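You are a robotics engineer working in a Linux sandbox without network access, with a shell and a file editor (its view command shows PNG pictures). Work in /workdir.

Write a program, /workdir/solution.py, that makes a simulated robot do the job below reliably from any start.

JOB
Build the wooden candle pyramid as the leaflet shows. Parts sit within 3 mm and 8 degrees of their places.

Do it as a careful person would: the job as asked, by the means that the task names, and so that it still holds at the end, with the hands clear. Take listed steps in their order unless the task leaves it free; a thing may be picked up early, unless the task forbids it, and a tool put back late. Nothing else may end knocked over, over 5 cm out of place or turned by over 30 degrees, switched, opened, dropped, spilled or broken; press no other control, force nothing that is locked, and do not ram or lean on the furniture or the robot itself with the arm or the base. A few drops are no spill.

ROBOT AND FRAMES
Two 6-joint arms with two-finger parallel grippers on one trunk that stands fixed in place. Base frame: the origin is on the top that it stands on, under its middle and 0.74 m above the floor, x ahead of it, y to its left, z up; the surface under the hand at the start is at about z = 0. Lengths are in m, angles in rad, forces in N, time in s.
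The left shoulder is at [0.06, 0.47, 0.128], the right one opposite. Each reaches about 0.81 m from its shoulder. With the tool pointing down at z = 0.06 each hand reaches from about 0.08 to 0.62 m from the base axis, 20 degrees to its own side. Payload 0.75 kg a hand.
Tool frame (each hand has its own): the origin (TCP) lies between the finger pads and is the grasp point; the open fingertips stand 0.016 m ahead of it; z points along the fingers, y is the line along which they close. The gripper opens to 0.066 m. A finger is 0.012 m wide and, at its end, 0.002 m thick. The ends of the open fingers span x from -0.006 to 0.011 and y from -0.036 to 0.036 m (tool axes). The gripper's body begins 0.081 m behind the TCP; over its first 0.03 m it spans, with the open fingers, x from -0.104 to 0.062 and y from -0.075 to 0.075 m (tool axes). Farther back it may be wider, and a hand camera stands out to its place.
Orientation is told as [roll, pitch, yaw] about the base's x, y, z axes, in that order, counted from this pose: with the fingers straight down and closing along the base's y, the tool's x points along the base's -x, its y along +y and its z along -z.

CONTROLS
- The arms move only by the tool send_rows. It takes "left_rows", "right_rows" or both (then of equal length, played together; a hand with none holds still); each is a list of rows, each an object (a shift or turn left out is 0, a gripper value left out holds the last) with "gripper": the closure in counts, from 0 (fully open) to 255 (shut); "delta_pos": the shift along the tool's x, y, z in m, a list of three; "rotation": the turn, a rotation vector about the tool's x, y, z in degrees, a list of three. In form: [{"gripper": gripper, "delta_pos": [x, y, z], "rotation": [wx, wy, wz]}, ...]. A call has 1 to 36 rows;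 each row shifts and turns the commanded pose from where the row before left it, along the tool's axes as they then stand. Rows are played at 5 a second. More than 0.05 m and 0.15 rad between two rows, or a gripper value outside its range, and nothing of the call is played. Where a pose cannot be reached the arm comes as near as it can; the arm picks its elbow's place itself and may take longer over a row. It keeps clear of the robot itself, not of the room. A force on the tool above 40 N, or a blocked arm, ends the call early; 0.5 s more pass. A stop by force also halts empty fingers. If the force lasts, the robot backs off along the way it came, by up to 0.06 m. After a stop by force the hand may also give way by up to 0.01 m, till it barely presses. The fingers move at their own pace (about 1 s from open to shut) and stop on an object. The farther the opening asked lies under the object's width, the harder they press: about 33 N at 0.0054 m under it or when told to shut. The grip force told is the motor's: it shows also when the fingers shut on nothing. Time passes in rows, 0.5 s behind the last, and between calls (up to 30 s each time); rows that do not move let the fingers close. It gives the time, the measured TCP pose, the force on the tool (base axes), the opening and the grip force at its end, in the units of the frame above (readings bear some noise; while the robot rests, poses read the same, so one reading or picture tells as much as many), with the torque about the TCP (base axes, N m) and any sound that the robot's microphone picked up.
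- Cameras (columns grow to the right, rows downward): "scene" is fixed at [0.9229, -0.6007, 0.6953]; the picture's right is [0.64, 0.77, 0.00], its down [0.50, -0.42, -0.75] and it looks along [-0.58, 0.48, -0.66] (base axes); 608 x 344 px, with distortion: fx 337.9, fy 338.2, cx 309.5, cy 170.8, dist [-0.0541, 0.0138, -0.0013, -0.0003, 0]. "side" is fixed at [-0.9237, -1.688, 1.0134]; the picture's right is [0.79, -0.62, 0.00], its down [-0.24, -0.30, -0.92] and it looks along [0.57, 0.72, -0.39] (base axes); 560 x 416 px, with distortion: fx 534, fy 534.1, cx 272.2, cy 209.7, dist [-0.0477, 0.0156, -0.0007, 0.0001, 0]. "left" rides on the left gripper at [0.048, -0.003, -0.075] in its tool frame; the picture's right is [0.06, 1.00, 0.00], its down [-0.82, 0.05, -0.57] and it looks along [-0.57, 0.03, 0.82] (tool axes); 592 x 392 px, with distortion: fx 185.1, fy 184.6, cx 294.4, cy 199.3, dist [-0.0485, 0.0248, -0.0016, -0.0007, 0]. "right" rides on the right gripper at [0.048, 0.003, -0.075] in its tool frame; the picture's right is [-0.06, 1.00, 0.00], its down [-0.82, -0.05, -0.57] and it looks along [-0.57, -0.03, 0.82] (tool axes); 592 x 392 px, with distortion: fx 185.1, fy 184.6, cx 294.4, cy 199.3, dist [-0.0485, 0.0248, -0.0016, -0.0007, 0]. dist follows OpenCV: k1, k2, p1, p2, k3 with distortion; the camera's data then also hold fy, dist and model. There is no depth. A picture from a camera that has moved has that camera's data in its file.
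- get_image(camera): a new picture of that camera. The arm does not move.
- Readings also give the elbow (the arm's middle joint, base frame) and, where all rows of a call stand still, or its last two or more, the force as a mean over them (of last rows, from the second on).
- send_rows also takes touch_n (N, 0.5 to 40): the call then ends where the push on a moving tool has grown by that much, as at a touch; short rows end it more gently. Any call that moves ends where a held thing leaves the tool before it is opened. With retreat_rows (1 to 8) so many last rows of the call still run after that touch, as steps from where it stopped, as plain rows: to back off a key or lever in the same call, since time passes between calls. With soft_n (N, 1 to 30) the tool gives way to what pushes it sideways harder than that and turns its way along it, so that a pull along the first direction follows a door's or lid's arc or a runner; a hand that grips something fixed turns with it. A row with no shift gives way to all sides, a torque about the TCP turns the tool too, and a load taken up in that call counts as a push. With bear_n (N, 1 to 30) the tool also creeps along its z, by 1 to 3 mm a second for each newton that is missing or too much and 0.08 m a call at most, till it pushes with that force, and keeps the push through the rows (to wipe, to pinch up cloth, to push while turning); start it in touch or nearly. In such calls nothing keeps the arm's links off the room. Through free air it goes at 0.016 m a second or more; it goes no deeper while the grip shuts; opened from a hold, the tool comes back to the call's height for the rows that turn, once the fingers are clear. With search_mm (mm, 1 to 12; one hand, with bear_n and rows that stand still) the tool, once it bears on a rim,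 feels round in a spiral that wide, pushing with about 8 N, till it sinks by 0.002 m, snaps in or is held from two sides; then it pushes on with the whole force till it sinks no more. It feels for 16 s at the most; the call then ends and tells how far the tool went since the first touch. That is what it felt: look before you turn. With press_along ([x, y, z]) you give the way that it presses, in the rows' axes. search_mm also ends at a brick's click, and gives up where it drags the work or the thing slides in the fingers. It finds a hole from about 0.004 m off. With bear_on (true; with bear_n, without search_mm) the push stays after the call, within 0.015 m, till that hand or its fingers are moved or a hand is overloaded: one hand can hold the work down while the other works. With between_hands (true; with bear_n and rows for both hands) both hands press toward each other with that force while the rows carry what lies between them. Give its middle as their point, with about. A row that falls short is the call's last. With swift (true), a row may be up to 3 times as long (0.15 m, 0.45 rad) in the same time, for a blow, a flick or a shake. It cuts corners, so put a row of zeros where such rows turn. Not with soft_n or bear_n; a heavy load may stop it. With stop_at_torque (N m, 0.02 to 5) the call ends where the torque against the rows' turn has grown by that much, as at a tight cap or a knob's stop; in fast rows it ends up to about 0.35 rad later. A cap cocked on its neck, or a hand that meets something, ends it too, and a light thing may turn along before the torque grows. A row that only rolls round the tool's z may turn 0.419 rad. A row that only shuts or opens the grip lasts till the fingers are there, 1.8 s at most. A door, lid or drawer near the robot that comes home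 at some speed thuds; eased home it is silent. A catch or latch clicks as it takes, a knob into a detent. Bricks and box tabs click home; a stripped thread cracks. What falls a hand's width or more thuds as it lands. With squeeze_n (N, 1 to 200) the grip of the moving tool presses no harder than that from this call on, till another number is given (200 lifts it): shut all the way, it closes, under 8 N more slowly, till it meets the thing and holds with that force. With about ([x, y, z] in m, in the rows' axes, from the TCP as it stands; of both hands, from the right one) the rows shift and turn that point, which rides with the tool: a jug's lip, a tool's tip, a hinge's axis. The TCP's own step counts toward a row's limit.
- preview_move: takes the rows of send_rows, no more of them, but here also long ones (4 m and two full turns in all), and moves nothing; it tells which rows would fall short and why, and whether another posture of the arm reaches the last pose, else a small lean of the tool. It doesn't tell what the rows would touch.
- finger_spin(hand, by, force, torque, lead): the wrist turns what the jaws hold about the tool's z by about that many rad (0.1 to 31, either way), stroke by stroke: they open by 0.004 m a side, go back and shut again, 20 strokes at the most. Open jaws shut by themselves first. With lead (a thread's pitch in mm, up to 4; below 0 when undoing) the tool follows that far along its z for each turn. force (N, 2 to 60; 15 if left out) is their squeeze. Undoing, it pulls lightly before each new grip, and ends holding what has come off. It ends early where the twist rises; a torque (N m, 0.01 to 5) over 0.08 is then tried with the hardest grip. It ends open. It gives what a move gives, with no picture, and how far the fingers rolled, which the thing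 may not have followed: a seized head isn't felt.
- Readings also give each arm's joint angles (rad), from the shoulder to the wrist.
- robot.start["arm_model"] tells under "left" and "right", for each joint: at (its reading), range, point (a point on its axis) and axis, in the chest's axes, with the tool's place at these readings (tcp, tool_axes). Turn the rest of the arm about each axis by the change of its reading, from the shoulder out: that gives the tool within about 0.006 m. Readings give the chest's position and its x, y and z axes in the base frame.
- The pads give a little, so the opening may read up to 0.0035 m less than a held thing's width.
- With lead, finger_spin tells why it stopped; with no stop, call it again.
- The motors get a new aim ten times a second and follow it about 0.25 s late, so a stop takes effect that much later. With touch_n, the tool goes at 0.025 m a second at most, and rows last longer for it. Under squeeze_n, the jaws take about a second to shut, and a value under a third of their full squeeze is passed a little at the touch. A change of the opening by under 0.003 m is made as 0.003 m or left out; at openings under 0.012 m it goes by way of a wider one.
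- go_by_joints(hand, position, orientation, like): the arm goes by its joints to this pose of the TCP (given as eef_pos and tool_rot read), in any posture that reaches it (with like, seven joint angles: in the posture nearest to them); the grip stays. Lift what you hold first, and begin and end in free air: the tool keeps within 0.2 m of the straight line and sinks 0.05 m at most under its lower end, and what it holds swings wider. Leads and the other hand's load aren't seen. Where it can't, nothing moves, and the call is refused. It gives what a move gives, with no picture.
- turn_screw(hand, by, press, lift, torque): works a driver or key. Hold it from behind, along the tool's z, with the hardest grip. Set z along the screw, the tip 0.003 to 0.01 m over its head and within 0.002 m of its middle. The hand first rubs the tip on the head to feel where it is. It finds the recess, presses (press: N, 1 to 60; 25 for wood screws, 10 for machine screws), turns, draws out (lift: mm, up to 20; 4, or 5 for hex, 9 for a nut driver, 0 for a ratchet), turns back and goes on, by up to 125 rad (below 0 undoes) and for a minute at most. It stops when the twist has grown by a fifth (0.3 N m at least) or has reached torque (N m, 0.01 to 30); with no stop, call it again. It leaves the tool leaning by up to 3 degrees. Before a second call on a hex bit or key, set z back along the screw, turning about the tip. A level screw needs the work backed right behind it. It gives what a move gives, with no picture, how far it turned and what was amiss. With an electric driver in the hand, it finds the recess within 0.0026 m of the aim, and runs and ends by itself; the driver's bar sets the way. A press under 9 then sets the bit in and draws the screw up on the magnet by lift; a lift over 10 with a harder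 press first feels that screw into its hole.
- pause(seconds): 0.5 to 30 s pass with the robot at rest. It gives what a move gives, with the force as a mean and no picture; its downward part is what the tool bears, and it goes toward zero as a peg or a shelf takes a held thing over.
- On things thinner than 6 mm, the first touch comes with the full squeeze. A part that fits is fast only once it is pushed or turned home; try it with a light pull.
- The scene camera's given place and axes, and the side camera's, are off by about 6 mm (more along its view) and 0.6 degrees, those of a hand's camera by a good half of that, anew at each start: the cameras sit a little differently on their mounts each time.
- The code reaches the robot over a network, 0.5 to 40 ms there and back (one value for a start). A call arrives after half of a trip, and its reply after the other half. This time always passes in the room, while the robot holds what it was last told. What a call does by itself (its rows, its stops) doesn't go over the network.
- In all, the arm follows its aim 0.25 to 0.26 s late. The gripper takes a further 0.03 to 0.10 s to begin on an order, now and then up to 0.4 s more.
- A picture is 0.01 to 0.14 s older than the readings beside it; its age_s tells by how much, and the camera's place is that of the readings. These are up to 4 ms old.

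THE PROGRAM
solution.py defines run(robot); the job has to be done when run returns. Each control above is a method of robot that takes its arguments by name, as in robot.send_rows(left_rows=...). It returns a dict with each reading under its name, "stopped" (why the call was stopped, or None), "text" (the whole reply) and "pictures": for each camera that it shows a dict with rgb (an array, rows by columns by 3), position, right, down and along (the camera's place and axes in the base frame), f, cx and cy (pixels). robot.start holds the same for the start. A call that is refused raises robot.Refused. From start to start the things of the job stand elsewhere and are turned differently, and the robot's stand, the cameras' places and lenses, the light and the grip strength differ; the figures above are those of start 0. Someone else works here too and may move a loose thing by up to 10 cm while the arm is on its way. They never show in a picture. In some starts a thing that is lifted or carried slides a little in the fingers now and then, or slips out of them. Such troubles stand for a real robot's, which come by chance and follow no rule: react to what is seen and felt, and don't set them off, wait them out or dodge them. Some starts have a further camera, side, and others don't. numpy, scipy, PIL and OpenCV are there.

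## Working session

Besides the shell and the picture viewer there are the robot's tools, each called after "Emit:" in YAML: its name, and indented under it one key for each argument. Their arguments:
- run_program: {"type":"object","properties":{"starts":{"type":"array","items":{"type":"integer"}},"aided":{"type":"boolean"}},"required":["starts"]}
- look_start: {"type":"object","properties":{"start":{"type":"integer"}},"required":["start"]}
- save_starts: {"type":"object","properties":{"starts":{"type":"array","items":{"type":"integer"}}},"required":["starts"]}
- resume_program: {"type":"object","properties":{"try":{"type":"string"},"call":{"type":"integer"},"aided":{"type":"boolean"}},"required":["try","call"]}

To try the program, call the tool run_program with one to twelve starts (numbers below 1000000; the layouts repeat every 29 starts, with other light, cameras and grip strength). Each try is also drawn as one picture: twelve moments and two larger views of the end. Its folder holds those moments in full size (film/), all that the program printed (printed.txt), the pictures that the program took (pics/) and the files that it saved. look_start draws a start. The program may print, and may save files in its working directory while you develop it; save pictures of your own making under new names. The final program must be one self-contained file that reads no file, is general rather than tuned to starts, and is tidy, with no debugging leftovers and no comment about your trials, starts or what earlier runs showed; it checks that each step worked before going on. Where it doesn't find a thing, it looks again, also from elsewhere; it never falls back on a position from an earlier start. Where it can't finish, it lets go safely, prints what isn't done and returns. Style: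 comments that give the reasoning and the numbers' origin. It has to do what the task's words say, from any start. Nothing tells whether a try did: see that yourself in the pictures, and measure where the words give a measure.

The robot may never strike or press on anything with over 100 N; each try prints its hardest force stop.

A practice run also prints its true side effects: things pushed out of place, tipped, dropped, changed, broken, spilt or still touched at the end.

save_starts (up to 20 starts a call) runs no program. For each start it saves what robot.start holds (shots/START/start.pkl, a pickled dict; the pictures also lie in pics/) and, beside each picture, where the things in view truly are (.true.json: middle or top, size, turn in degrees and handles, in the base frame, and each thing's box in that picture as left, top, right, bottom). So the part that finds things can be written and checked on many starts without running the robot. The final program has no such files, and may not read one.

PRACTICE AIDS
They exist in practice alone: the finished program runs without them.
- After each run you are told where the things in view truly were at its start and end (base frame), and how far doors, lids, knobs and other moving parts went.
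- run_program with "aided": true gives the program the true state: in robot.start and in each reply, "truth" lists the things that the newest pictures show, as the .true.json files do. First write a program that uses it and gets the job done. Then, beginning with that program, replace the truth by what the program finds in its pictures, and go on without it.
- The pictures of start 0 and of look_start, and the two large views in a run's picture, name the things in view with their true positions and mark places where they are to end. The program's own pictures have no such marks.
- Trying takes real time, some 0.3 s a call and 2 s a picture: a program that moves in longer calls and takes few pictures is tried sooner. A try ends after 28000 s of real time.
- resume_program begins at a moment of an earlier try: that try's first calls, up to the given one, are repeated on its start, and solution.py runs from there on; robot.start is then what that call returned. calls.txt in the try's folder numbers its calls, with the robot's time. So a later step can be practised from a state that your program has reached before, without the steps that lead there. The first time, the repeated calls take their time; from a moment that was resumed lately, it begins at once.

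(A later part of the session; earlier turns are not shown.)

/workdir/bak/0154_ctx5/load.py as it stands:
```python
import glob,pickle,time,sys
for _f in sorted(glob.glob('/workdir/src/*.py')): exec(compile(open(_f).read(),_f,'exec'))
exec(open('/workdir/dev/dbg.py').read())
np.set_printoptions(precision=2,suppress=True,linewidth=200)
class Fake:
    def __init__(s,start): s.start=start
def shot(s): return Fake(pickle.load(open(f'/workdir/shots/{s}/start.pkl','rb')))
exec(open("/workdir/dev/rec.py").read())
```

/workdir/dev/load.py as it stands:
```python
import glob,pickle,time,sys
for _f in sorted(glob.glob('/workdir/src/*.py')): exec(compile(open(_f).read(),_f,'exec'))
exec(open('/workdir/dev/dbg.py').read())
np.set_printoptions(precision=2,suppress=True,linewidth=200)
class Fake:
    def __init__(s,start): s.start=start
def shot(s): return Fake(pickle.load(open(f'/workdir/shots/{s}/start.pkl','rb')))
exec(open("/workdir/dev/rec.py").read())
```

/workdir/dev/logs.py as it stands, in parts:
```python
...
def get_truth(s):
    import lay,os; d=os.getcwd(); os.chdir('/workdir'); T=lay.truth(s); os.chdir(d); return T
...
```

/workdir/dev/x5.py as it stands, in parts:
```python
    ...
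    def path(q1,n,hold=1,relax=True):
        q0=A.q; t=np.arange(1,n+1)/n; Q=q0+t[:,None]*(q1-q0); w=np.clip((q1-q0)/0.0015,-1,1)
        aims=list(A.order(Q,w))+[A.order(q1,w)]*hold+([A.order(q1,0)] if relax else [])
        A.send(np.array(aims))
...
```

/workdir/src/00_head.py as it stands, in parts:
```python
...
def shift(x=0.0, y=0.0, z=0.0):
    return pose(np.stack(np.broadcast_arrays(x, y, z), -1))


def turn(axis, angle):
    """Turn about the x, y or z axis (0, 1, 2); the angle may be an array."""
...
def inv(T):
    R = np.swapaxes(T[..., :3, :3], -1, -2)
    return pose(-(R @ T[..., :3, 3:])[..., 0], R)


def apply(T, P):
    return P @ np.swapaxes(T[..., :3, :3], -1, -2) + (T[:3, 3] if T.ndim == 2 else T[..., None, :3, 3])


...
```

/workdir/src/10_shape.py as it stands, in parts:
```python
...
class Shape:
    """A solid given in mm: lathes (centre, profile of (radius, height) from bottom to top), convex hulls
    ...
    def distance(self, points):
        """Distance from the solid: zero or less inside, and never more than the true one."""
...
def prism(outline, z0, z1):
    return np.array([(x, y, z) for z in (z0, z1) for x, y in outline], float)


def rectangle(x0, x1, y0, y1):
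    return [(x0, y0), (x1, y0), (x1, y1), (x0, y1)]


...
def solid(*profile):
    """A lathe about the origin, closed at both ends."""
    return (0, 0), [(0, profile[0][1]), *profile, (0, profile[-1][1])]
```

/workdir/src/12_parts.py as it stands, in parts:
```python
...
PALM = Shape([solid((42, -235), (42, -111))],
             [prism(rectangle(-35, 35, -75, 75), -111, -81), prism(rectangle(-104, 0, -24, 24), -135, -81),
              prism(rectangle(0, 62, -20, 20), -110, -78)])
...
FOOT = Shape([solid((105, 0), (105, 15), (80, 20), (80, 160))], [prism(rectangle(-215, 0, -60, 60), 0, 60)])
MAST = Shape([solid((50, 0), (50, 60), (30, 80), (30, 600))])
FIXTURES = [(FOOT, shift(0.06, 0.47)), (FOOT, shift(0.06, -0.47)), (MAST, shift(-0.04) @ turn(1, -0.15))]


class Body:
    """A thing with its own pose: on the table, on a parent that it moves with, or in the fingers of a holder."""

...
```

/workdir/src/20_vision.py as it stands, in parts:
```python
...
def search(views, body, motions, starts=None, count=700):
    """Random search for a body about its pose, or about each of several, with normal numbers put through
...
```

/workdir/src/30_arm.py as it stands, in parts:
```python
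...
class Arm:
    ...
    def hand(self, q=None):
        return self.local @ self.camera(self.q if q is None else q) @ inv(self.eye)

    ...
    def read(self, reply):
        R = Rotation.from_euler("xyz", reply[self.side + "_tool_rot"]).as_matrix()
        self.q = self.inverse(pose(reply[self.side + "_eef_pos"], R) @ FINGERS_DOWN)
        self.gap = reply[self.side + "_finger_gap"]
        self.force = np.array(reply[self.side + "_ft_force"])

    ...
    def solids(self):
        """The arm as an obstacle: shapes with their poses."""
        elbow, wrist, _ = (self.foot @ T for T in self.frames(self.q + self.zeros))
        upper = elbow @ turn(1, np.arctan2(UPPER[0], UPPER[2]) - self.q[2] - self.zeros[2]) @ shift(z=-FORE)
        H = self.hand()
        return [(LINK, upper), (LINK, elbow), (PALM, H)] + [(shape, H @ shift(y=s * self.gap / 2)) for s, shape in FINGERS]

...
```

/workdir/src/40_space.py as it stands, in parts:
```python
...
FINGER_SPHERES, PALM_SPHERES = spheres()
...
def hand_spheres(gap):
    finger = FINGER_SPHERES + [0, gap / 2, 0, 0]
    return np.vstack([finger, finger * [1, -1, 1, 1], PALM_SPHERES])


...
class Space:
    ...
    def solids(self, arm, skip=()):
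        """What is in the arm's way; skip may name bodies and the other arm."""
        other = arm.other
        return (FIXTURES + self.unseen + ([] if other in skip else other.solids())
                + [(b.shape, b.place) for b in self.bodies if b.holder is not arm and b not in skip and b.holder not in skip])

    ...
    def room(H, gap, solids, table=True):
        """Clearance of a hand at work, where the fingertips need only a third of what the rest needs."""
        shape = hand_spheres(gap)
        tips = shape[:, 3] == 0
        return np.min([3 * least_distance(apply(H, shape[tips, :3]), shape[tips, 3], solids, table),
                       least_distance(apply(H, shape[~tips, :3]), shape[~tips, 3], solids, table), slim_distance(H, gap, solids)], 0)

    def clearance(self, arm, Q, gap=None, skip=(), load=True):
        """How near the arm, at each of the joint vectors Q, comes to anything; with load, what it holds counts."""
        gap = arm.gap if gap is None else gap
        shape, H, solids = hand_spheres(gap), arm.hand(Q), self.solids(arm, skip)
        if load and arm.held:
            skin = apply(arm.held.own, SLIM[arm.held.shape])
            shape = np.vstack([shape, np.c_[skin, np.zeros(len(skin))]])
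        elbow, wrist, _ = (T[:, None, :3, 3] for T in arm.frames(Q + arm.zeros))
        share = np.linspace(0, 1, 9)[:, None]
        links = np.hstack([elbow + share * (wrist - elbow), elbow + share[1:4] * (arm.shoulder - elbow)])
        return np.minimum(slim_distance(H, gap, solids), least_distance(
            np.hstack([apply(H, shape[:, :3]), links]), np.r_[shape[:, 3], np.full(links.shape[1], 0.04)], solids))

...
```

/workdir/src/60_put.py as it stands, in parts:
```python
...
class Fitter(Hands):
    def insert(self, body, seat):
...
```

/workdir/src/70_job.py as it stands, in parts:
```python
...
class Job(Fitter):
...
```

```bash
cd /workdir && cat > /tmp/k2.py <<'E'
exec(open('/workdir/dev/logs.py').read())
import re
O=pickle.load(open('/workdir/runs/021_start0/prev.pkl','rb'))
S=Job(shot(0)); L,R=S.arms
def dist(P,solids): return min(s.distance(apply(inv(T),P)).min() for s,T in solids)*1e3
for o in O:
    m=re.search(r'row (\d+)',o['text']); k=int(m.group(1))-1 if m else None
    L.q=o['q'][0]; L.gap=o['gap'][0]
    if o['tag']=='hand':
        if k is None: continue
        H=R.hand(o['Q'][k]); sp=hand_spheres(o['gap'][1])
        sol=L.solids()
        print(k,re.search(r'\(row \d+: ([^;]*);',o['text']).group(1),'palm-palm %.0f palm-fing %.0f fing-palm %.0f'%(dist(apply(H,PALM.skin),sol[2:3]),dist(apply(H,PALM.skin),sol[3:]),dist(apply(H,sp[:-len(PALM_SPHERES),:3]),sol[2:3])))
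    else:
        kk=k if k is not None else len(o['Q'])-1
        R.q=o['Q'][kk]; H=R.hand(); sp=hand_spheres(0.066); F=apply(H,sp[:-len(PALM_SPHERES),:3]); P=apply(H,PALM.skin); sol=R.solids()
        rad=lambda X:(np.hypot(*(X[:,:2]-R.shoulder[:2]).T))
        i=rad(P).argmin(); j=rad(F).argmin()
        print('hit ' if k is not None else 'free',R.q.round(2),'foot palm %4.0f fing %4.0f | upper palm %4.0f fing %4.0f'%(dist(P,FIXTURES[1:2]),dist(F,FIXTURES[1:2]),dist(P,sol[:1]),dist(F,sol[:1])),'palm r %3.0f z %3.0f'%(rad(P)[i]*1e3,P[i,2]*1e3),(PALM.skin[i]*1e3).round(),'fing r %3.0f z %3.0f'%(rad(F)[j]*1e3,F[j,2]*1e3))
E
python3 /tmp/k2.py > /tmp/k2.txt; grep -v -E '^(hit|free)' /tmp/k2.txt; grep ^hit /tmp/k2.txt | head -45; grep ^free /tmp/k2.txt | sort -k10 -n | head -14
```

```text
8 the arm would meet the other arm palm-palm 6 palm-fing 39 fing-palm -14
34 the arm would meet the other arm palm-palm -15 palm-fing -19 fing-palm 21
26 the arm would meet the other arm palm-palm -15 palm-fing -15 fing-palm 12
27 the arm would meet the other arm palm-palm -24 palm-fing -6 fing-palm -12
26 the arm would meet the other arm palm-palm -15 palm-fing -10 fing-palm 10
16 the arm would meet the other arm palm-palm -20 palm-fing 27 fing-palm -6
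26 the arm would meet the other arm palm-palm -16 palm-fing -17 fing-palm 18
28 the arm would meet the other arm palm-palm -21 palm-fing -16 fing-palm 10
33 the arm would meet the other arm palm-palm -23 palm-fing -19 fing-palm 10
25 the arm would meet the other arm palm-palm -24 palm-fing -13 fing-palm -13
hit  [ 1.94 -0.73  2.53 -0.31  1.75  2.21] foot palm   35 fing    0 | upper palm   30 fing    3 palm r  21 z 245 [-31. -75. -81.] fing r  16 z 206
hit  [ 0.36 -0.39  2.74 -0.2   0.62  2.47] foot palm   16 fing   31 | upper palm   38 fing   52 palm r  96 z 111 [ -35.  -75. -107.] fing r 110 z  87
hit  [-0.96 -0.64  2.57  0.23  1.68  1.36] foot palm   29 fing    0 | upper palm   30 fing    0 palm r  32 z 224 [ -6. -75. -81.] fing r  18 z 192
hit  [ 1.36 -1.09  2.67 -0.36  1.72  1.12] foot palm   21 fing    0 | upper palm   13 fing   23 palm r   1 z 196 [ 58. -20. -78.] fing r  36 z 214
hit  [-0.29 -0.57  2.58  0.37  1.78  1.38] foot palm   12 fing    0 | upper palm   24 fing    1 palm r  31 z 226 [-26. -75. -81.] fing r  21 z 207
hit  [-0.79 -0.28  2.78  1.09  0.97  0.24] foot palm   17 fing   31 | upper palm   40 fing   51 palm r  97 z 123 [  34.  -75. -111.] fing r 111 z  84
hit  [ 1.19 -0.26  2.62 -0.07  0.95  1.31] foot palm   12 fing   11 | upper palm   36 fing   37 palm r  91 z 118 [ 35. -75. -82.] fing r  90 z  81
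hit  [-0.25 -0.86  2.47  0.22  1.88 -2.15] foot palm   48 fing    0 | upper palm   33 fing    0 palm r   1 z 278 [-28.  75. -90.] fing r   1 z 265
hit  [ 2.1  -0.86  2.47 -0.22  1.88  1.23] foot palm   52 fing    0 | upper palm   34 fing   14 palm r   6 z 298 [  35.  -75. -107.] fing r  21 z 275
hit  [ 1.91 -1.17  2.56 -0.31  1.88  0.86] foot palm   39 fing    0 | upper palm   30 fing    5 palm r   0 z 347 [  27.  -32. -188.] fing r  40 z 179
hit  [ 0.47 -0.34  2.62  0.07  1.12  0.36] foot palm   12 fing   16 | upper palm   37 fing   50 palm r  92 z 137 [ 62. -20. -79.] fing r 108 z  62
hit  [ 1.23 -0.19  2.45  0.05  1.4   1.69] foot palm   33 fing   11 | upper palm   48 fing   36 palm r 107 z 179 [-31. -75. -81.] fing r  90 z 147
hit  [ 0.53 -0.51  2.52  0.06  1.66 -2.72] foot palm   34 fing    0 | upper palm   28 fing   11 palm r  39 z 244 [-104.   24.  -82.] fing r  55 z 110
hit  [ 0.16 -0.04  2.53  0.03  1.19 -2.4 ] foot palm   26 fing    0 | upper palm   46 fing   45 palm r 106 z 128 [-35.  74. -81.] fing r  96 z  21
hit  [-1.06 -0.26  2.58  0.39  1.33  1.75] foot palm    6 fing    6 | upper palm   32 fing   34 palm r  80 z 167 [-35. -75. -82.] fing r  86 z 145
hit  [ 1.46 -0.33  2.59 -0.28  1.16 -0.7 ] foot palm    5 fing    5 | upper palm   34 fing   33 palm r  85 z 145 [ 35.  75. -82.] fing r  85 z 106
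hit  [ 0.36 -0.89  2.84  0.94  0.78  1.88] foot palm    0 fing   55 | upper palm    6 fing   75 palm r  30 z 263 [ -22.  -36. -235.] fing r 136 z 168
hit  [ 1.65 -0.49  2.75 -0.62  1.2   1.73] foot palm    0 fing    0 | upper palm   19 fing   29 palm r  54 z 159 [  35.  -75. -107.] fing r  67 z 145
hit  [ 1.02 -0.2   2.49 -0.1   1.54  1.15] foot palm   32 fing    0 | upper palm   35 fing   29 palm r  88 z 198 [ 34. -75. -81.] fing r  67 z  94
hit  [ 0.34 -0.99  2.84  0.64  1.18 -2.85] foot palm    0 fing    0 | upper palm    0 fing    5 palm r  24 z 150 [ -35.   75. -111.] fing r  44 z 124
hit  [ 0.87 -1.04  2.66 -0.01  1.54  0.02] foot palm   30 fing    0 | upper palm   16 fing   18 palm r   8 z 196 [ 62.  -1. -78.] fing r  60 z 199
hit  [ 1.16 -0.53  2.73  0.09  1.06 -0.18] foot palm    0 fing    9 | upper palm   21 fing   46 palm r  65 z 126 [ 62.   4. -78.] fing r 109 z 129
hit  [ 1.21 -0.82  2.65  0.05  1.33 -0.03] foot palm   19 fing   16 | upper palm   30 fing   39 palm r  48 z 180 [ 62.  -1. -78.] fing r  94 z 182
hit  [-0.3  -0.39  2.69 -0.05  1.   -2.79] foot palm    0 fing   21 | upper palm    2 fing   53 palm r  43 z 129 [-104.   24.  -82.] fing r 112 z  93
hit  [ 0.85 -0.25  2.77  1.38  0.8   1.85] foot palm   14 fing   80 | upper palm   38 fing  128 palm r  93 z  94 [-104.   18. -135.] fing r 193 z  81
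hit  [-0.65 -1.1   2.65  0.69  1.95  0.68] foot palm    7 fing    1 | upper palm   10 fing    0 palm r   2 z 228 [ -15.  -65. -111.] fing r  12 z 203
hit  [-0.18 -0.61  2.79  0.59  0.88  1.98] foot palm    0 fing   32 | upper palm    6 fing   50 palm r  51 z 132 [-104.  -24. -126.] fing r 112 z 136
hit  [ 2.21 -1.07  2.48 -0.34  2.05 -1.59] foot palm   46 fing    5 | upper palm   33 fing   12 palm r   1 z 261 [-33.  27. -81.] fing r  16 z 269
hit  [ 0.26 -0.27  2.47 -0.1   1.65 -0.48] foot palm   38 fing    0 | upper palm   44 fing   18 palm r  97 z 208 [ 62.  20. -79.] fing r  60 z 107
hit  [-0.51 -0.64  2.54  0.36  1.89  0.12] foot palm   25 fing    0 | upper palm   32 fing    0 palm r  37 z 251 [ 62. -20. -79.] fing r  23 z 172
hit  [ 1.34 -0.79  2.66 -0.05  1.18 -1.08] foot palm    8 fing    0 | upper palm   20 fing    8 palm r  42 z 197 [  35.   75. -111.] fing r  51 z 169
hit  [ 0.04 -0.87  2.75 -0.33  1.2   0.87] foot palm    0 fing    0 | upper palm   10 fing   33 palm r  45 z 169 [  62.  -20. -101.] fing r  77 z 168
hit  [ 0.34 -0.01  2.42  0.29  1.46  0.09] foot palm   53 fing   28 | upper palm   63 fing   60 palm r 133 z 158 [ 62. -20. -79.] fing r 107 z  51
hit  [ 1.03 -0.89  2.68 -0.38  1.51  1.53] foot palm    4 fing    0 | upper palm    6 fing    7 palm r   9 z 214 [  35.  -75. -107.] fing r  27 z 196
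hit  [ 0.18 -0.83  2.71 -0.3   1.18 -1.91] foot palm    0 fing    0 | upper palm   18 fing   24 palm r  39 z 191 [ -35.   75. -111.] fing r  59 z 167
hit  [-0.33 -0.32  2.51  0.01  1.27  2.01] foot palm   15 fing    6 | upper palm   39 fing   34 palm r  90 z 172 [-35. -75. -82.] fing r  86 z 135
hit  [ 0.   -0.58  2.42  0.15  1.96  1.37] foot palm   56 fing    0 | upper palm   41 fing    0 palm r  44 z 283 [  9. -75. -81.] fing r  19 z 206
hit  [-2.11 -0.99  2.6   0.65  2.   -2.5 ] foot palm   31 fing    7 | upper palm   22 fing    0 palm r   1 z 256 [  -8.   65. -111.] fing r   4 z 213
hit  [ 0.28 -0.4   2.73 -0.71  1.06  1.94] foot palm    0 fing    3 | upper palm   30 fing   32 palm r  72 z 136 [  35.  -75. -107.] fing r  83 z 123
hit  [ 0.41 -0.36  2.62 -0.07  1.21  0.48] foot palm    2 fing   19 | upper palm   33 fing   45 palm r  82 z 145 [ 62. -20. -79.] fing r  99 z  42
hit  [-0.35 -0.19  2.48 -0.07  1.4  -2.61] foot palm   23 fing   31 | upper palm   32 fing   55 palm r  82 z 187 [-104.   24.  -82.] fing r 111 z  62
hit  [ 0.59 -0.78  2.58 -0.2   1.55 -0.58] foot palm   30 fing    0 | upper palm   30 fing    0 palm r  35 z 209 [ 35.  74. -81.] fing r  38 z 170
hit  [-0.04 -0.21  2.48  0.29  1.7  -1.73] foot palm   34 fing    0 | upper palm   35 fing   22 palm r  88 z 208 [ 26.  75. -81.] fing r  61 z 165
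hit  [-0.04 -0.7   2.6  -0.14  1.44  0.65] foot palm   22 fing    0 | upper palm   30 fing   31 palm r  52 z 192 [ 62. -20. -79.] fing r  79 z 184
hit  [ 1.62 -0.99  2.59 -0.29  1.58 -0.7 ] foot palm   31 fing    0 | upper palm   23 fing    0 palm r   1 z 214 [ 35.  75. -82.] fing r  10 z 183
free [ 0.03 -1.01  2.34  0.11  1.87 -0.82] foot palm   98 fing   28 | upper palm   56 fing   30 palm r  14 z 324 [  35.   44. -111.] fing r  27 z 295
free [ 0.12 -0.91  2.37  0.68  2.1  -0.31] foot palm   72 fing   39 | upper palm   53 fing   41 palm r  13 z 314 [  62.  -20. -101.] fing r  47 z 232
free [ 0.13 -0.44  2.11  0.69  2.08 -1.83] foot palm  111 fing   92 | upper palm   82 fing   65 palm r 101 z 336 [ 11.  75. -81.] fing r  88 z 305
free [ 0.16 -0.98  2.22  0.12  1.96 -2.32] foot palm  128 fing   45 | upper palm   66 fing   36 palm r   0 z 339 [-35.  51. -94.] fing r   6 z 300
free [ 0.18 -1.    2.17 -0.13  1.97  0.58] foot palm  143 fing   56 | upper palm   81 fing   53 palm r   0 z 334 [ 53. -20. -78.] fing r  34 z 342
free [ 0.24 -0.76  2.28 -0.05  2.02  0.8 ] foot palm   99 fing   30 | upper palm   63 fing   30 palm r  35 z 321 [ 35. -66. -81.] fing r  36 z 214
free [ 0.24 -0.77  1.97  0.07  2.09  2.11] foot palm  186 fing   93 | upper palm   91 fing   68 palm r  20 z 391 [-35. -75. -82.] fing r  30 z 361
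free [ 0.26 -0.63  2.39 -0.    1.94 -2.55] foot palm   65 fing    0 | upper palm   41 fing   17 palm r  42 z 296 [-93.  24. -81.] fing r  43 z 175
free [ 0.32 -0.6   2.09  0.37  1.96 -2.94] foot palm  125 fing   59 | upper palm   67 fing   77 palm r  47 z 358 [-104.   24.  -82.] fing r  99 z 295
free [ 0.32 -0.61  2.52  0.22  1.86  2.41] foot palm   35 fing    0 | upper palm   30 fing    7 palm r  30 z 254 [-85. -24. -81.] fing r  53 z 119
free [ 0.33 -0.01  2.37  0.32  1.21 -2.95] foot palm   54 fing   49 | upper palm   64 fing  104 palm r 134 z 157 [-104.   24.  -82.] fing r 163 z  79
free [ 0.33 -0.98  2.37 -0.24  1.94  1.22] foot palm   83 fing   20 | upper palm   45 fing   30 palm r   2 z 321 [  35.  -56. -111.] fing r  19 z 296
free [ 0.36 -0.64  2.14  0.18  1.7  -2.95] foot palm  120 fing   64 | upper palm   67 fing  100 palm r  56 z 315 [-104.   24.  -82.] fing r 125 z 276
free [ 0.4  -0.96  2.44 -0.1   1.81  2.89] foot palm   68 fing    0 | upper palm   30 fing   15 palm r   1 z 317 [ -74.  -24. -130.] fing r  35 z 234
```

```bash
cd /workdir && cat > /tmp/k3.py <<'E'
exec(open('/workdir/dev/logs.py').read())
import re
O=pickle.load(open('/workdir/runs/021_start0/prev.pkl','rb'))
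S=Job(shot(0)); L,R=S.arms
Qs=[(np.array([0.67,-0.28,2.42,0.09,1.46,-2.45]),1,0.03),(np.array([0.74,-0.27,2.41,0.05,1.48,-2.46]),0,0.03)]
for o in O:
    if o['tag']=='foot':
        m=re.search(r'row (\d+)',o['text']); k=int(m.group(1))-1 if m else None
        if k: Qs+=[(o['Q'][k],1,.066)]
for q,hit,gap in Qs:
    H=R.hand(q); tcp=H[:3,3]-R.shoulder*[1,1,0]
    sp=hand_spheres(gap); F=apply(H,sp[:-len(PALM_SPHERES),:3])-R.shoulder*[1,1,0]; P=apply(H,PALM.skin)-R.shoulder*[1,1,0]
    if tcp[2]<0.12: print(hit,'tcp r %.0f z %.0f az %.0f'%(np.hypot(*tcp[:2])*1e3,tcp[2]*1e3,np.degrees(np.arctan2(tcp[1],tcp[0]))),'fing r %.0f palm r %.0f'%(np.hypot(*F[:,:2].T).min()*1e3,np.hypot(*P[:,:2].T).min()*1e3),'maxnorm %.0f'%(np.abs(F[:,:2]).max(1).min()*1e3),q.round(2))
sys.path.insert(0,'/workdir')
for s in range(29):
    T=get_truth(s); print(s,min((round(min(np.hypot(t['centre'][0]-.06,t['centre'][1]-y) for y in(.47,-.47))*1e3),t['name']) for t in T),end='; ')
E
python3 /tmp/k3.py
```

```text
1 tcp r 140 z 93 az 46 fing r 112 palm r 109 maxnorm 89 [ 0.67 -0.28  2.42  0.09  1.46 -2.45]
0 tcp r 139 z 94 az 47 fing r 115 palm r 106 maxnorm 89 [ 0.74 -0.27  2.41  0.05  1.48 -2.46]
1 tcp r 192 z 23 az 14 fing r 110 palm r 96 maxnorm 94 [ 0.36 -0.39  2.74 -0.2   0.62  2.47]
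1 tcp r 217 z 56 az -3 fing r 111 palm r 97 maxnorm 108 [-0.79 -0.28  2.78  1.09  0.97  0.24]
1 tcp r 159 z 24 az 64 fing r 90 palm r 91 maxnorm 77 [ 1.19 -0.26  2.62 -0.07  0.95  1.31]
1 tcp r 134 z 44 az 32 fing r 108 palm r 92 maxnorm 102 [ 0.47 -0.34  2.62  0.07  1.12  0.36]
1 tcp r 134 z 70 az 74 fing r 90 palm r 107 maxnorm 83 [ 1.23 -0.19  2.45  0.05  1.4   1.69]
1 tcp r 77 z 119 az 40 fing r 55 palm r 39 maxnorm 54 [ 0.53 -0.51  2.52  0.06  1.66 -2.72]
1 tcp r 126 z 20 az 12 fing r 96 palm r 106 maxnorm 96 [ 0.16 -0.04  2.53  0.03  1.19 -2.4 ]
1 tcp r 134 z 65 az -27 fing r 86 palm r 80 maxnorm 77 [-1.06 -0.26  2.58  0.39  1.33  1.75]
1 tcp r 151 z 55 az 64 fing r 85 palm r 85 maxnorm 83 [ 1.46 -0.33  2.59 -0.28  1.16 -0.7 ]
1 tcp r 151 z 68 az 49 fing r 67 palm r 54 maxnorm 48 [ 1.65 -0.49  2.75 -0.62  1.2   1.73]
1 tcp r 101 z 83 az 47 fing r 67 palm r 88 maxnorm 56 [ 1.02 -0.2   2.49 -0.1   1.54  1.15]
1 tcp r 151 z 97 az 66 fing r 44 palm r 24 maxnorm 33 [ 0.34 -0.99  2.84  0.64  1.18 -2.85]
1 tcp r 68 z 117 az 49 fing r 60 palm r 8 maxnorm 59 [ 0.87 -1.04  2.66 -0.01  1.54  0.02]
1 tcp r 118 z 42 az 74 fing r 109 palm r 65 maxnorm 83 [ 1.16 -0.53  2.73  0.09  1.06 -0.18]
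1 tcp r 110 z 102 az 74 fing r 94 palm r 48 maxnorm 70 [ 1.21 -0.82  2.65  0.05  1.33 -0.03]
1 tcp r 134 z 32 az -21 fing r 112 palm r 43 maxnorm 81 [-0.3  -0.39  2.69 -0.05  1.   -2.79]
1 tcp r 259 z 62 az 82 fing r 193 palm r 93 maxnorm 166 [ 0.85 -0.25  2.77  1.38  0.8   1.85]
1 tcp r 176 z 58 az 19 fing r 112 palm r 51 maxnorm 86 [-0.18 -0.61  2.79  0.59  0.88  1.98]
1 tcp r 93 z 106 az 2 fing r 60 palm r 97 maxnorm 56 [ 0.26 -0.27  2.47 -0.1   1.65 -0.48]
1 tcp r 134 z 94 az 73 fing r 51 palm r 42 maxnorm 51 [ 1.34 -0.79  2.66 -0.05  1.18 -1.08]
1 tcp r 126 z 86 az -26 fing r 77 palm r 45 maxnorm 58 [ 0.04 -0.87  2.75 -0.33  1.2   0.87]
1 tcp r 143 z 61 az 44 fing r 107 palm r 133 maxnorm 87 [ 0.34 -0.01  2.42  0.29  1.46  0.09]
1 tcp r 101 z 115 az 12 fing r 27 palm r 9 maxnorm 25 [ 1.03 -0.89  2.68 -0.38  1.51  1.53]
1 tcp r 134 z 93 az -13 fing r 59 palm r 39 maxnorm 46 [ 0.18 -0.83  2.71 -0.3   1.18 -1.91]
1 tcp r 143 z 68 az -18 fing r 86 palm r 90 maxnorm 85 [-0.33 -0.32  2.51  0.01  1.27  2.01]
1 tcp r 176 z 57 az -25 fing r 83 palm r 72 maxnorm 78 [ 0.28 -0.4   2.73 -0.71  1.06  1.94]
1 tcp r 118 z 50 az 18 fing r 99 palm r 82 maxnorm 99 [ 0.41 -0.36  2.62 -0.07  1.21  0.48]
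1 tcp r 126 z 66 az -27 fing r 111 palm r 82 maxnorm 79 [-0.35 -0.19  2.48 -0.07  1.4  -2.61]
1 tcp r 101 z 113 az 31 fing r 61 palm r 88 maxnorm 48 [-0.04 -0.21  2.48  0.29  1.7  -1.73]
1 tcp r 101 z 105 az -18 fing r 79 palm r 52 maxnorm 57 [-0.04 -0.7   2.6  -0.14  1.44  0.65]
1 tcp r 151 z 31 az 14 fing r 111 palm r 80 maxnorm 106 [ 0.25 -0.52  2.76 -0.01  0.83  0.42]
1 tcp r 134 z 58 az -3 fing r 96 palm r 33 maxnorm 84 [ 0.15 -0.64  2.73 -0.16  1.05 -2.53]
1 tcp r 93 z 93 az 59 fing r 54 palm r 83 maxnorm 42 [ 1.   -0.23  2.48  0.01  1.6   1.21]
1 tcp r 168 z 21 az 55 fing r 92 palm r 85 maxnorm 83 [ 0.97 -0.35  2.7  -0.01  0.8  -1.07]
1 tcp r 134 z 50 az 43 fing r 107 palm r 125 maxnorm 88 [ 1.03 -0.03  2.45 -0.19  1.39  0.02]
1 tcp r 176 z 28 az 39 fing r 102 palm r 103 maxnorm 87 [-0.06  0.09  2.57  0.69  1.22 -2.12]
1 tcp r 93 z 117 az 63 fing r 79 palm r 82 maxnorm 57 [ 1.4  -0.29  2.45 -0.14  1.7  -2.34]
1 tcp r 134 z 82 az -22 fing r 96 palm r 58 maxnorm 71 [-0.51 -0.79  2.7   0.09  1.12  0.21]
1 tcp r 126 z 87 az 16 fing r 98 palm r 58 maxnorm 73 [ 0.28 -0.75  2.67  0.    1.2  -0.23]
1 tcp r 143 z 31 az 1 fing r 87 palm r 98 maxnorm 87 [ 0.33 -0.12  2.54 -0.24  1.18 -1.  ]
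1 tcp r 143 z 69 az -0 fing r 106 palm r 115 maxnorm 95 [-0.32 -0.13  2.44  0.22  1.41 -2.62]
1 tcp r 176 z 28 az 38 fing r 92 palm r 91 maxnorm 74 [ 0.2  -0.3   2.69  0.52  0.89  1.17]
1 tcp r 159 z 42 az 91 fing r 99 palm r 112 maxnorm 95 [ 2.21  0.04  2.5  -0.49  1.33  1.98]
1 tcp r 168 z 28 az 10 fing r 107 palm r 96 maxnorm 91 [ 0.28 -0.35  2.66 -0.12  0.87  2.5 ]
1 tcp r 184 z 23 az 75 fing r 96 palm r 90 maxnorm 84 [0.48 0.05 2.68 0.86 1.12 0.87]
1 tcp r 151 z 21 az -13 fing r 112 palm r 114 maxnorm 87 [-0.41 -0.12  2.55  0.16  1.08  0.48]
1 tcp r 159 z 63 az 53 fing r 90 palm r 81 maxnorm 68 [ 0.88 -0.5   2.62  0.05  1.04 -2.24]
0 (178, 'vane hub'); 1 (162, 'vane hub'); 2 (189, 'little bell'); 3 (144, 'little snowman'); 4 (137, 'little snowman'); 5 (176, 'vane hub'); 6 (158, 'little snowman'); 7 (143, 'little bell'); 8 (154, 'wooden vane'); 9 (184, 'pyramid turntable'); 10 (192, 'three-armed yoke'); 11 (189, 'vane hub'); 12 (273, 'wooden vane'); 13 (208, 'vane hub'); 14 (140, 'little snowman'); 15 (139, 'little fir tree'); 16 (172, 'little bell'); 17 (229, 'little snowman'); 18 (140, 'little bell'); 19 (160, 'wooden vane'); 20 (158, 'vane hub'); 21 (180, 'three-armed yoke'); 22 (162, 'vane hub'); 23 (158, 'little bell'); 24 (181, 'pyramid turntable'); 25 (173, 'vane hub'); 26 (179, 'vane hub'); 27 (209, 'little snowman'); 28 (175, 'vane hub'); 
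```

```bash
cd /workdir && cat > /tmp/k3.py <<'E'
exec(open('/workdir/dev/logs.py').read())
import re
O=pickle.load(open('/workdir/runs/021_start0/prev.pkl','rb'))
S=Job(shot(0)); L,R=S.arms
hits=[(np.array([0.67,-0.28,2.42,0.09,1.46,-2.45]),0.03)]; paths=[]
for o in O:
    if o['tag']=='foot':
        m=re.search(r'row (\d+)',o['text']); k=int(m.group(1))-1 if m else None
        if k: hits+=[(o['Q'][k],.066)]
        paths.append((o['Q'],k))
for w,h,r,H in((92,125,85,290),(96,110,85,290),(98,100,88,260),(100,100,85,260),(104,90,85,260)):
    K=[(Shape([solid((r,0),(r,H))],[prism(rectangle(-215,w,-w,w),0,h)]),shift(.06,-.47))]
    for gap in(.066,.03):
        c=np.array([S.room(R.hand(q)[None],min(g,gap),K,False)[0] for q,g in hits])*1e3
        early=[]
        for Q,k in paths:
            if k:
                bad=np.flatnonzero(S.room(R.hand(Q),gap,K,False)<2e-3)
                if len(bad) and R.hand(Q[k])[2,3]<.08: early.append(k-bad[0])
        print(w,h,r,H,gap,np.sort(c)[::-1][:8].round(),'rows early',np.percentile(early,[10,50,90]))
E
python3 /tmp/k3.py
```

```text
92 125 85 290 0.066 [ 1.  1.  0. -2. -5. -6. -6. -6.] rows early [0. 1. 5.]
92 125 85 290 0.03 [15.  4.  3.  1.  1.  0. -0. -5.] rows early [0. 1. 5.]
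96 110 85 290 0.066 [ 1.  1. -1. -2. -3. -4. -6. -6.] rows early [0. 2. 5.]
96 110 85 290 0.03 [12.  7.  3.  2.  1. -0. -1. -2.] rows early [-1.  2.  6.]
98 100 88 260 0.066 [ 0. -2. -3. -3. -5. -5. -6. -6.] rows early [0. 2. 5.]
98 100 88 260 0.03 [13.  9.  7.  5.  4.  2. -0. -2.] rows early [-1.  1.  5.]
100 100 85 260 0.066 [ 1. -1. -3. -5. -5. -6. -6. -6.] rows early [0. 2. 5.]
100 100 85 260 0.03 [11.  7.  5.  3.  2. -0. -0. -0.] rows early [-1.  1.  5.]
104 90 85 260 0.066 [-2. -5. -5. -6. -6. -6. -6. -6.] rows early [1. 2. 5.]
104 90 85 260 0.03 [ 8.  3.  0. -0. -1. -1. -2. -4.] rows early [0. 2. 5.]
```

```bash
cd /workdir && python3 - <<'E'
import re
p='src/12_parts.py'; s=open(p).read()
s=s.replace('''FIXTURES = [(FOOT, shift(0.06, 0.47)), (FOOT, shift(0.06, -0.47)), (MAST, shift(-0.04) @ turn(1, -0.15))]
''','''FIXTURES = [(FOOT, shift(0.06, 0.47)), (FOOT, shift(0.06, -0.47)), (MAST, shift(-0.04) @ turn(1, -0.15))]
# Round each foot the robot refuses to take a hand; preview_move shows this outline.
KEEP_OUT = Shape([solid((105, 0), (105, 15), (85, 20), (85, 290))], [prism(rectangle(-215, 94, -94, 94), 0, 125)])
BARRIERS = [(KEEP_OUT if shape is FOOT else shape, T) for shape, T in FIXTURES]
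''')
open(p,'w').write(s)
p='src/40_space.py'; s=open(p).read()
s=s.replace("return (FIXTURES + self.unseen","return (BARRIERS + self.unseen")
s=s.replace('''        share = np.linspace(0, 1, 9)[:, None]
        links = np.hstack([elbow + share * (wrist - elbow), elbow + share[1:4] * (arm.shoulder - elbow)])
''','''        links = elbow + np.linspace(0, 1, 9)[:, None] * (wrist - elbow)
''')
open(p,'w').write(s)
E
./cfg 019_start7 510 1
```

```text
(no output)
```

Emit:
resume_program:
  try: "019_start7"
  call: 510

```text
start 7: the program ran to its end; ended at 968 s after 39 calls; force stops 0; side effects: none; picture: runs/022_start7/film.png
truly, at the start (base frame, m): pyramid base middle [0.257, 0.036, 0.016], turned -88.0 degrees; wooden pillar middle [0.345, 0.39, 0.069], turned -83.0 degrees; red candle middle [0.286, 0.383, 0.043], turned -83.0 degrees; wooden pillar middle [0.352, 0.33, 0.069], turned -83.0 degrees; red candle middle [0.293, 0.323, 0.043], turned -83.0 degrees; wooden pillar middle [0.359, 0.271, 0.069], turned -83.0 degrees; red candle middle [0.3, 0.264, 0.043], turned -83.0 degrees; pyramid turntable middle [0.176, 0.347, 0.075], turned 112.0 degrees; little fir tree middle [0.457, 0.421, 0.026], turned 72.0 degrees; little snowman middle [0.393, 0.168, 0.026], turned 17.0 degrees; little bell middle [0.2, 0.439, 0.024], turned -169.0 degrees; three-armed yoke middle [0.163, -0.185, 0.007], turned -61.0 degrees; vane hub middle [0.198, -0.37, 0.024], turned 36.0 degrees; wooden vane middle [0.35, -0.125, 0.026], turned 0.0 degrees; wooden vane middle [-0.031, -0.33, 0.011], turned -69.0 degrees; wooden vane middle [0.53, -0.245, 0.011], turned 43.0 degrees
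truly, at the end (base frame, m): pyramid base middle [0.257, 0.035, 0.016], turned -88.0 degrees; wooden pillar middle [0.225, -0.024, 0.079], turned -146.0 degrees; red candle middle [0.301, -0.035, 0.053], turned -163.0 degrees; wooden pillar middle [0.325, 0.038, 0.079], turned -178.0 degrees; red candle middle [0.174, 0.033, 0.053], turned -43.0 degrees; wooden pillar middle [0.221, 0.093, 0.079], turned -132.0 degrees; red candle middle [0.296, 0.109, 0.053], turned -162.0 degrees; pyramid turntable middle [0.257, 0.035, 0.093], turned 93.0 degrees; little fir tree middle [0.241, 0.06, 0.06], turned 30.0 degrees; little snowman middle [0.243, 0.008, 0.06], turned 32.0 degrees; little bell middle [0.287, 0.037, 0.058], turned 165.0 degrees; three-armed yoke middle [0.272, 0.036, 0.131], turned -88.0 degrees; vane hub middle [0.257, 0.035, 0.176], turned -42.0 degrees; wooden vane middle [0.35, -0.125, 0.026], turned 0.0 degrees; wooden vane middle [-0.031, -0.33, 0.011], turned -69.0 degrees; wooden vane middle [0.53, -0.245, 0.011], turned 43.0 degrees
real 71 pics 10 moves 60 cpu 3 calls 549
```

```bash
cd /workdir && ./show 022_start7; ./sheet 022_start7
```

```text
510 CHECKPOINT resumed
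510 pick hub right 20 [0.0 -0.0 47.1]
514 track hub 1 0.68 153 [-0.1 -1.0 0.2 -6.7 6.5 -7.6]
518 track hub 2 0.636 367 [0.0 0.8 0.5 5.3 -5.3 9.0]
523 at grasp [-0.1 0.3 -0.2 0.3 -0.6 -0.5]
524 shut 14.6 16
527 grip hub 0.819 0.608 170 [0.1 -0.1 -0.2 1.8 -7.1 4.2]
528 insert hub right 0.752 [1.2 0.4 0.9 -0.0 1.4 0.1]
533 sight tur 0.60/187 bas 0.43/208 hub 0.57/255 grip [0.2 -0.2 -0.0 2.9 -1.6 -2.6] parent [-0.8 0.1 0.2 2.2 -3.4 20.0] 
     offset [0.9 0.4 23.2 -3.1 4.9 -23.9]
538 sight tur 0.60/179 bas 0.45/214 hub 0.58/253 grip [-0.0 -0.1 0.0 -1.4 0.9 -0.2] parent [-0.0 -0.1 0.1 1.8 -0.3 -0.2] 
     offset [-0.3 0.8 19.4 0.4 -0.4 -0.1]
539 down 13.5 [0.0 0.4 14.6 2.9 -1.7 -0.0] [0.8 1.8 -1.4]
540 down 9.58 [-0.2 0.8 7.3 1.0 -2.3 0.7] [2.1 3.9 -0.1]
541 down 2.28 [-0.2 0.8 2.4 -0.3 2.2 -1.0] [2.4 6.6 2.5]
542 down -1.5 [-0.7 2.4 0.7 8.3 4.6 -0.5] [0.7 4.6 1.8]
544 sight tur 0.61/161 bas 0.47/215 hub 0.54/269 grip [-0.0 -0.2 0.1 -2.5 1.0 -0.2] parent [0.3 -0.0 0.4 -3.3 0.1 2.4] 
     offset [-0.6 1.7 0.4 7.6 6.5 -3.0]
549 sight tur 0.62/174 bas 0.48/205 hub 0.59/325 grip [-0.1 -0.3 -0.1 -11.0 -2.3 -0.2] parent [0.0 -0.1 -0.2 6.9 -5.4 2.2] 
     offset [-0.4 1.2 0.4 -5.1 2.8 -3.7]
549 SEATED hub [-0.4 1.2 0.4 -5.1 2.8 -3.7]
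549 CHECKPOINT hub
```

```bash
cd /workdir && ./cfg 022_start7 549 2
```

```text
(no output)
```

Emit:
resume_program:
  try: "022_start7"
  call: 549

```text
start 7: the program ran to its end; ended at 1018 s after 24 calls; force stops 0; side effects: cp vane4 is still touched; picture: runs/023_start7/film.png
truly, at the start (base frame, m): pyramid base middle [0.257, 0.036, 0.016], turned -88.0 degrees; wooden pillar middle [0.345, 0.39, 0.069], turned -83.0 degrees; red candle middle [0.286, 0.383, 0.043], turned -83.0 degrees; wooden pillar middle [0.352, 0.33, 0.069], turned -83.0 degrees; red candle middle [0.293, 0.323, 0.043], turned -83.0 degrees; wooden pillar middle [0.359, 0.271, 0.069], turned -83.0 degrees; red candle middle [0.3, 0.264, 0.043], turned -83.0 degrees; pyramid turntable middle [0.176, 0.347, 0.075], turned 112.0 degrees; little fir tree middle [0.457, 0.421, 0.026], turned 72.0 degrees; little snowman middle [0.393, 0.168, 0.026], turned 17.0 degrees; little bell middle [0.2, 0.439, 0.024], turned -169.0 degrees; three-armed yoke middle [0.163, -0.185, 0.007], turned -61.0 degrees; vane hub middle [0.198, -0.37, 0.024], turned 36.0 degrees; wooden vane middle [0.35, -0.125, 0.026], turned 0.0 degrees; wooden vane middle [-0.031, -0.33, 0.011], turned -69.0 degrees; wooden vane middle [0.53, -0.245, 0.011], turned 43.0 degrees
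truly, at the end (base frame, m): pyramid base middle [0.257, 0.035, 0.016], turned -88.0 degrees; wooden pillar middle [0.225, -0.024, 0.079], turned -146.0 degrees; red candle middle [0.301, -0.035, 0.053], turned -160.0 degrees; wooden pillar middle [0.325, 0.038, 0.079], turned -178.0 degrees; red candle middle [0.174, 0.033, 0.053], turned -43.0 degrees; wooden pillar middle [0.221, 0.093, 0.079], turned -132.0 degrees; red candle middle [0.296, 0.109, 0.053], turned -162.0 degrees; pyramid turntable middle [0.257, 0.035, 0.093], turned 93.0 degrees; little fir tree middle [0.24, 0.06, 0.06], turned 31.0 degrees; little snowman middle [0.244, 0.008, 0.06], turned 34.0 degrees; little bell middle [0.287, 0.037, 0.058], turned 165.0 degrees; three-armed yoke middle [0.272, 0.035, 0.131], turned -88.0 degrees; vane hub middle [0.112, -0.313, 0.031], turned -121.0 degrees; wooden vane middle [0.35, -0.125, 0.026], turned 0.0 degrees; wooden vane middle [-0.031, -0.33, 0.011], turned -69.0 degrees; wooden vane middle [0.53, -0.245, 0.011], turned 43.0 degrees
vane: the left arm was stopped
Traceback (most recent call last):
  File "solution.py", line 1907, in run
    S.attend(kind); checkpoint(S, kind)
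    ~~~~~~~~^^^^^^
  File "solution.py", line 1807, in attend
    raise Trouble(f"the {kind} is not in its place")
<run_path>.Trouble: the vane is not in its place
real 62 pics 4 moves 56 cpu 4 calls 573
```

```bash
cd /workdir && ./show 023_start7 . 420; cat runs/023_start7/calls.txt | tail -26 | cut -c1-200
```

```text
549 CHECKPOINT resumed
549 pick vane right 117 [64.0 0.0 8.1]
553 track vane 1 0.74 137 [0.1 -0.6 0.4 0.5 1.2 -7.6]
557 track vane 2 0.693 254 [-0.5 1.1 -0.2 6.8 -1.8 -3.4]
562 at grasp [0.3 0.9 0.5 -5.4 2.7 2.8]
563 shut 1.4 2.6
566 grip vane 1.07 0.57 129 [0.3 -0.0 -0.4 4.4 2.7 0.2]
567 meet [0.159 -0.150 0.140] 20
569 track vane 1 0.614 128 [0.2 -0.2 -1.5 -10.0 -11.5 -2.9]
571 SHORT clock: 1017.7
leftpos: [0.0935, -0.1051, 0.1466]
left_rot: [0.737, 0.099, -3.108]
leftorce: [-0.2, -7.1, -0.5]
leftnt: [0.15, 0.04, 0.06]
lefter_gap: 0.0218
leftper_force: 0.1
leftt angles: [1.538, 0.346, 0.0, 1.552, -0.152, 0.511, -1.504]
leftw: [0.0649, 0.3121, 0.3899]
left out of reach, approached as far as the arm can: row 1 (row 1: the arm would me
573 TROUBLE the left arm was stopped
547 968.0 s send_rows
548 968.0 s get_image
549 968.1 s get_image
550 972.0 s send_rows
551 973.5 s send_rows
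552 979.2 s send_rows
553 979.2 s get_image
554 982.9 s send_rows
555 983.6 s go_by_joints
556 985.1 s send_rows
557 985.1 s get_image
558 986.5 s send_rows
559 987.7 s send_rows
560 989.4 s send_rows
561 990.5 s send_rows
562 991.6 s send_rows
563 993.0 s send_rows
564 994.9 s send_rows
565 996.4 s send_rows
566 996.4 s get_image
567 1000.7 s send_rows
568 1008.5 s send_rows
569 1008.5 s get_image
570 1017.0 s send_rows
571 1017.7 s send_rows
572 1018.4 s go_by_joints
```

View /workdir/runs/023_start7/film.png

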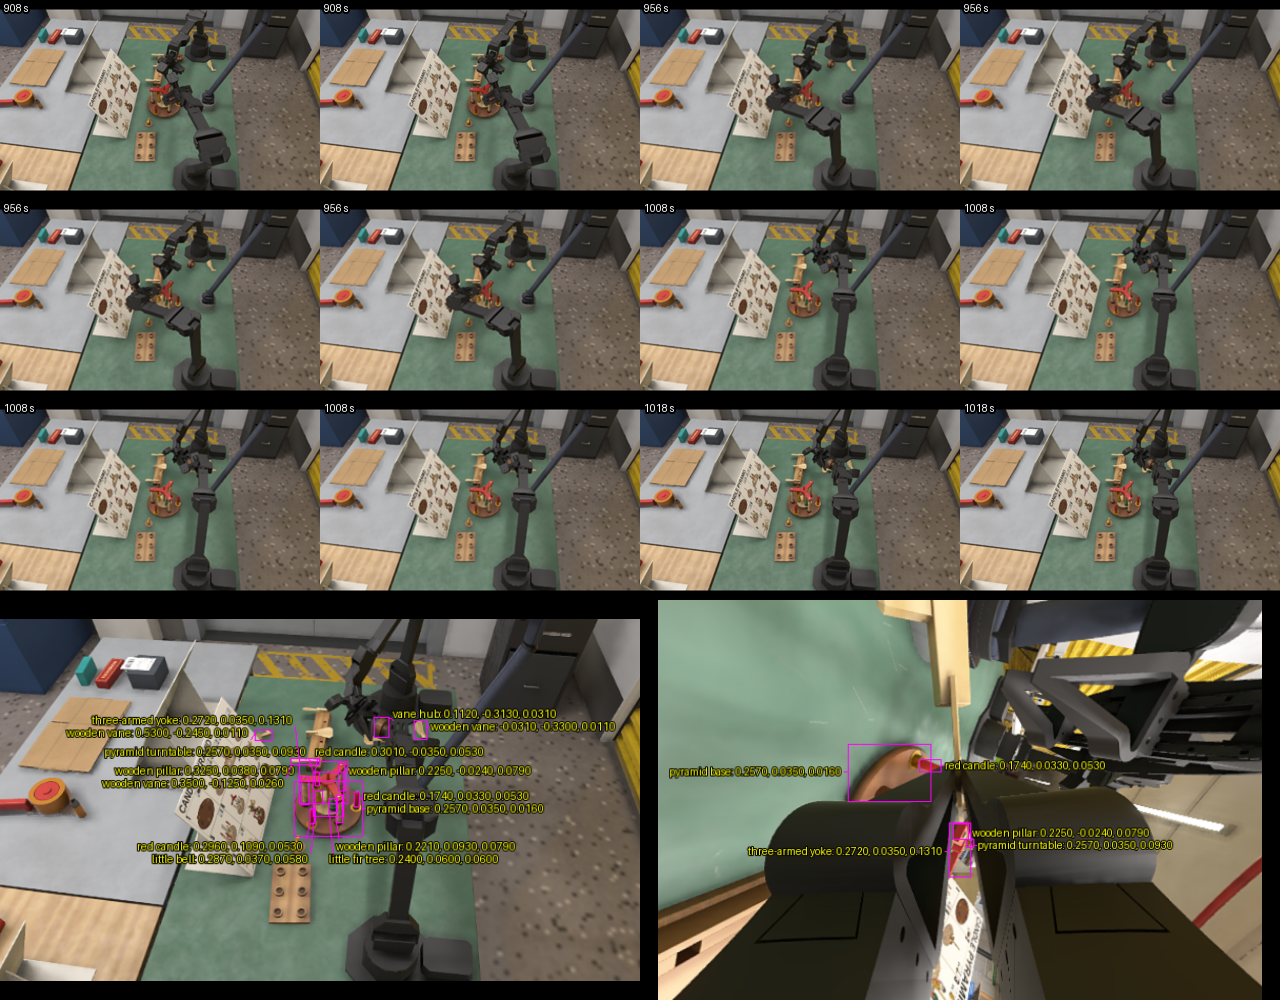

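```bash
cd /workdir && ls runs/023_start7/film runs/023_start7/pics | head -40; sed -n '510,550p' runs/023_start7/calls.txt | tr '\n' ';'; python3 - <<'E'
import cv2,glob,numpy as np
F=sorted(glob.glob('/workdir/runs/023_start7/film/*'))
print([cv2.imread(f).shape for f in F][:3])
G=sorted(glob.glob('/workdir/runs/023_start7/pics/000*.png')); print(G)
ims=[cv2.resize(cv2.imread(g),(592,392)) for g in G]
while len(ims)<4: ims.append(ims[0]*0)
cv2.imwrite('/workdir/v/a.png',np.vstack([np.hstack(ims[:2]),np.hstack(ims[2:4])]))
E
```

```text
runs/023_start7/film:
00_908s.png
01_908s.png
02_956s.png
03_956s.png
04_956s.png
05_956s.png
06_1008s.png
07_1008s.png
08_1008s.png
09_1008s.png
10_1018s.png
11_1018s.png

runs/023_start7/pics:
611_left.json
611_left.png
615_right.json
615_right.png
619_right.json
619_right.png
628_right.json
628_right.png
632_left.json
632_left.png
510 907.7 s get_image;511 911.9 s send_rows;512 913.4 s send_rows;513 921.0 s send_rows;514 921.0 s get_image;515 927.6 s send_rows;516 928.3 s go_by_joints;517 929.9 s send_rows;518 929.9 s get_image;519 931.3 s send_rows;520 932.4 s send_rows;521 934.0 s send_rows;522 935.1 s send_rows;523 936.2 s send_rows;524 937.7 s send_rows;525 939.6 s send_rows;526 941.2 s send_rows;527 941.2 s get_image;528 945.9 s send_rows;529 946.7 s go_by_joints;530 948.2 s send_rows;531 951.8 s send_rows;532 951.8 s get_image;533 951.9 s get_image;534 953.3 s send_rows;535 954.4 s send_rows;536 955.6 s send_rows;537 955.7 s get_image;538 955.7 s get_image;539 957.5 s send_rows;540 959.0 s send_rows;541 960.6 s send_rows;542 962.1 s send_rows;543 962.1 s get_image;544 962.1 s get_image;545 963.4 s send_rows;546 965.5 s send_rows;547 968.0 s send_rows;548 968.0 s get_image;549 968.1 s get_image;550 972.0 s send_rows;[(400, 640,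 3), (400, 640, 3), (400, 640, 3)]
[]Traceback (most recent call last):
  File "<stdin>", line 6, in <module>
IndexError: list index out of range
```

```bash
cd /workdir && python3 - <<'E'
import cv2,glob,numpy as np
F=sorted(glob.glob('/workdir/runs/023_start7/film/*')); G=sorted(glob.glob('/workdir/runs/022_start7/film/*')); print([g[-12:] for g in G])
c=lambda f:cv2.resize(cv2.imread(f)[20:300,220:520],None,fx=1.4,fy=1.4,interpolation=cv2.INTER_CUBIC)
cv2.imwrite('/workdir/v/a.png',np.vstack([np.hstack([c(F[i]) for i in(0,3,6)]),np.hstack([c(G[i]) for i in (4,8,11)])]))
E
ls runs/023_start7; cat runs/023_start7/printed.txt | head; ls runs/022_start7/pics | tr '\n' ' '
```

```text
['/00_908s.png', '/01_908s.png', '/02_908s.png', '/03_955s.png', '/04_955s.png', '/05_955s.png', '/06_955s.png', '/07_955s.png', '/08_955s.png', '/09_968s.png', '/10_968s.png', '/11_968s.png']
calls.txt
film
film.png
fits
log.pkl
notes.txt
pics
printed.txt
solution.py
state_549.pkl
vane: the left arm was stopped
Traceback (most recent call last):
  File "solution.py", line 1907, in run
    S.attend(kind); checkpoint(S, kind)
    ~~~~~~~~^^^^^^
  File "solution.py", line 1807, in attend
    raise Trouble(f"the {kind} is not in its place")
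<run_path>.Trouble: the vane is not in its place
real 62 pics 4 moves 56 cpu 4 calls 573
570_left.json 570_left.png 574_right.json 574_right.png 578_right.json 578_right.png 587_right.json 587_right.png 592_right.json 592_right.png 593_left.json 593_left.png 598_right.json 598_right.png 599_left.json 599_left.png 604_right.json 604_right.png 605_left.json 605_left.png 609_right.json 609_right.png 610_left.json 610_left.png 
```

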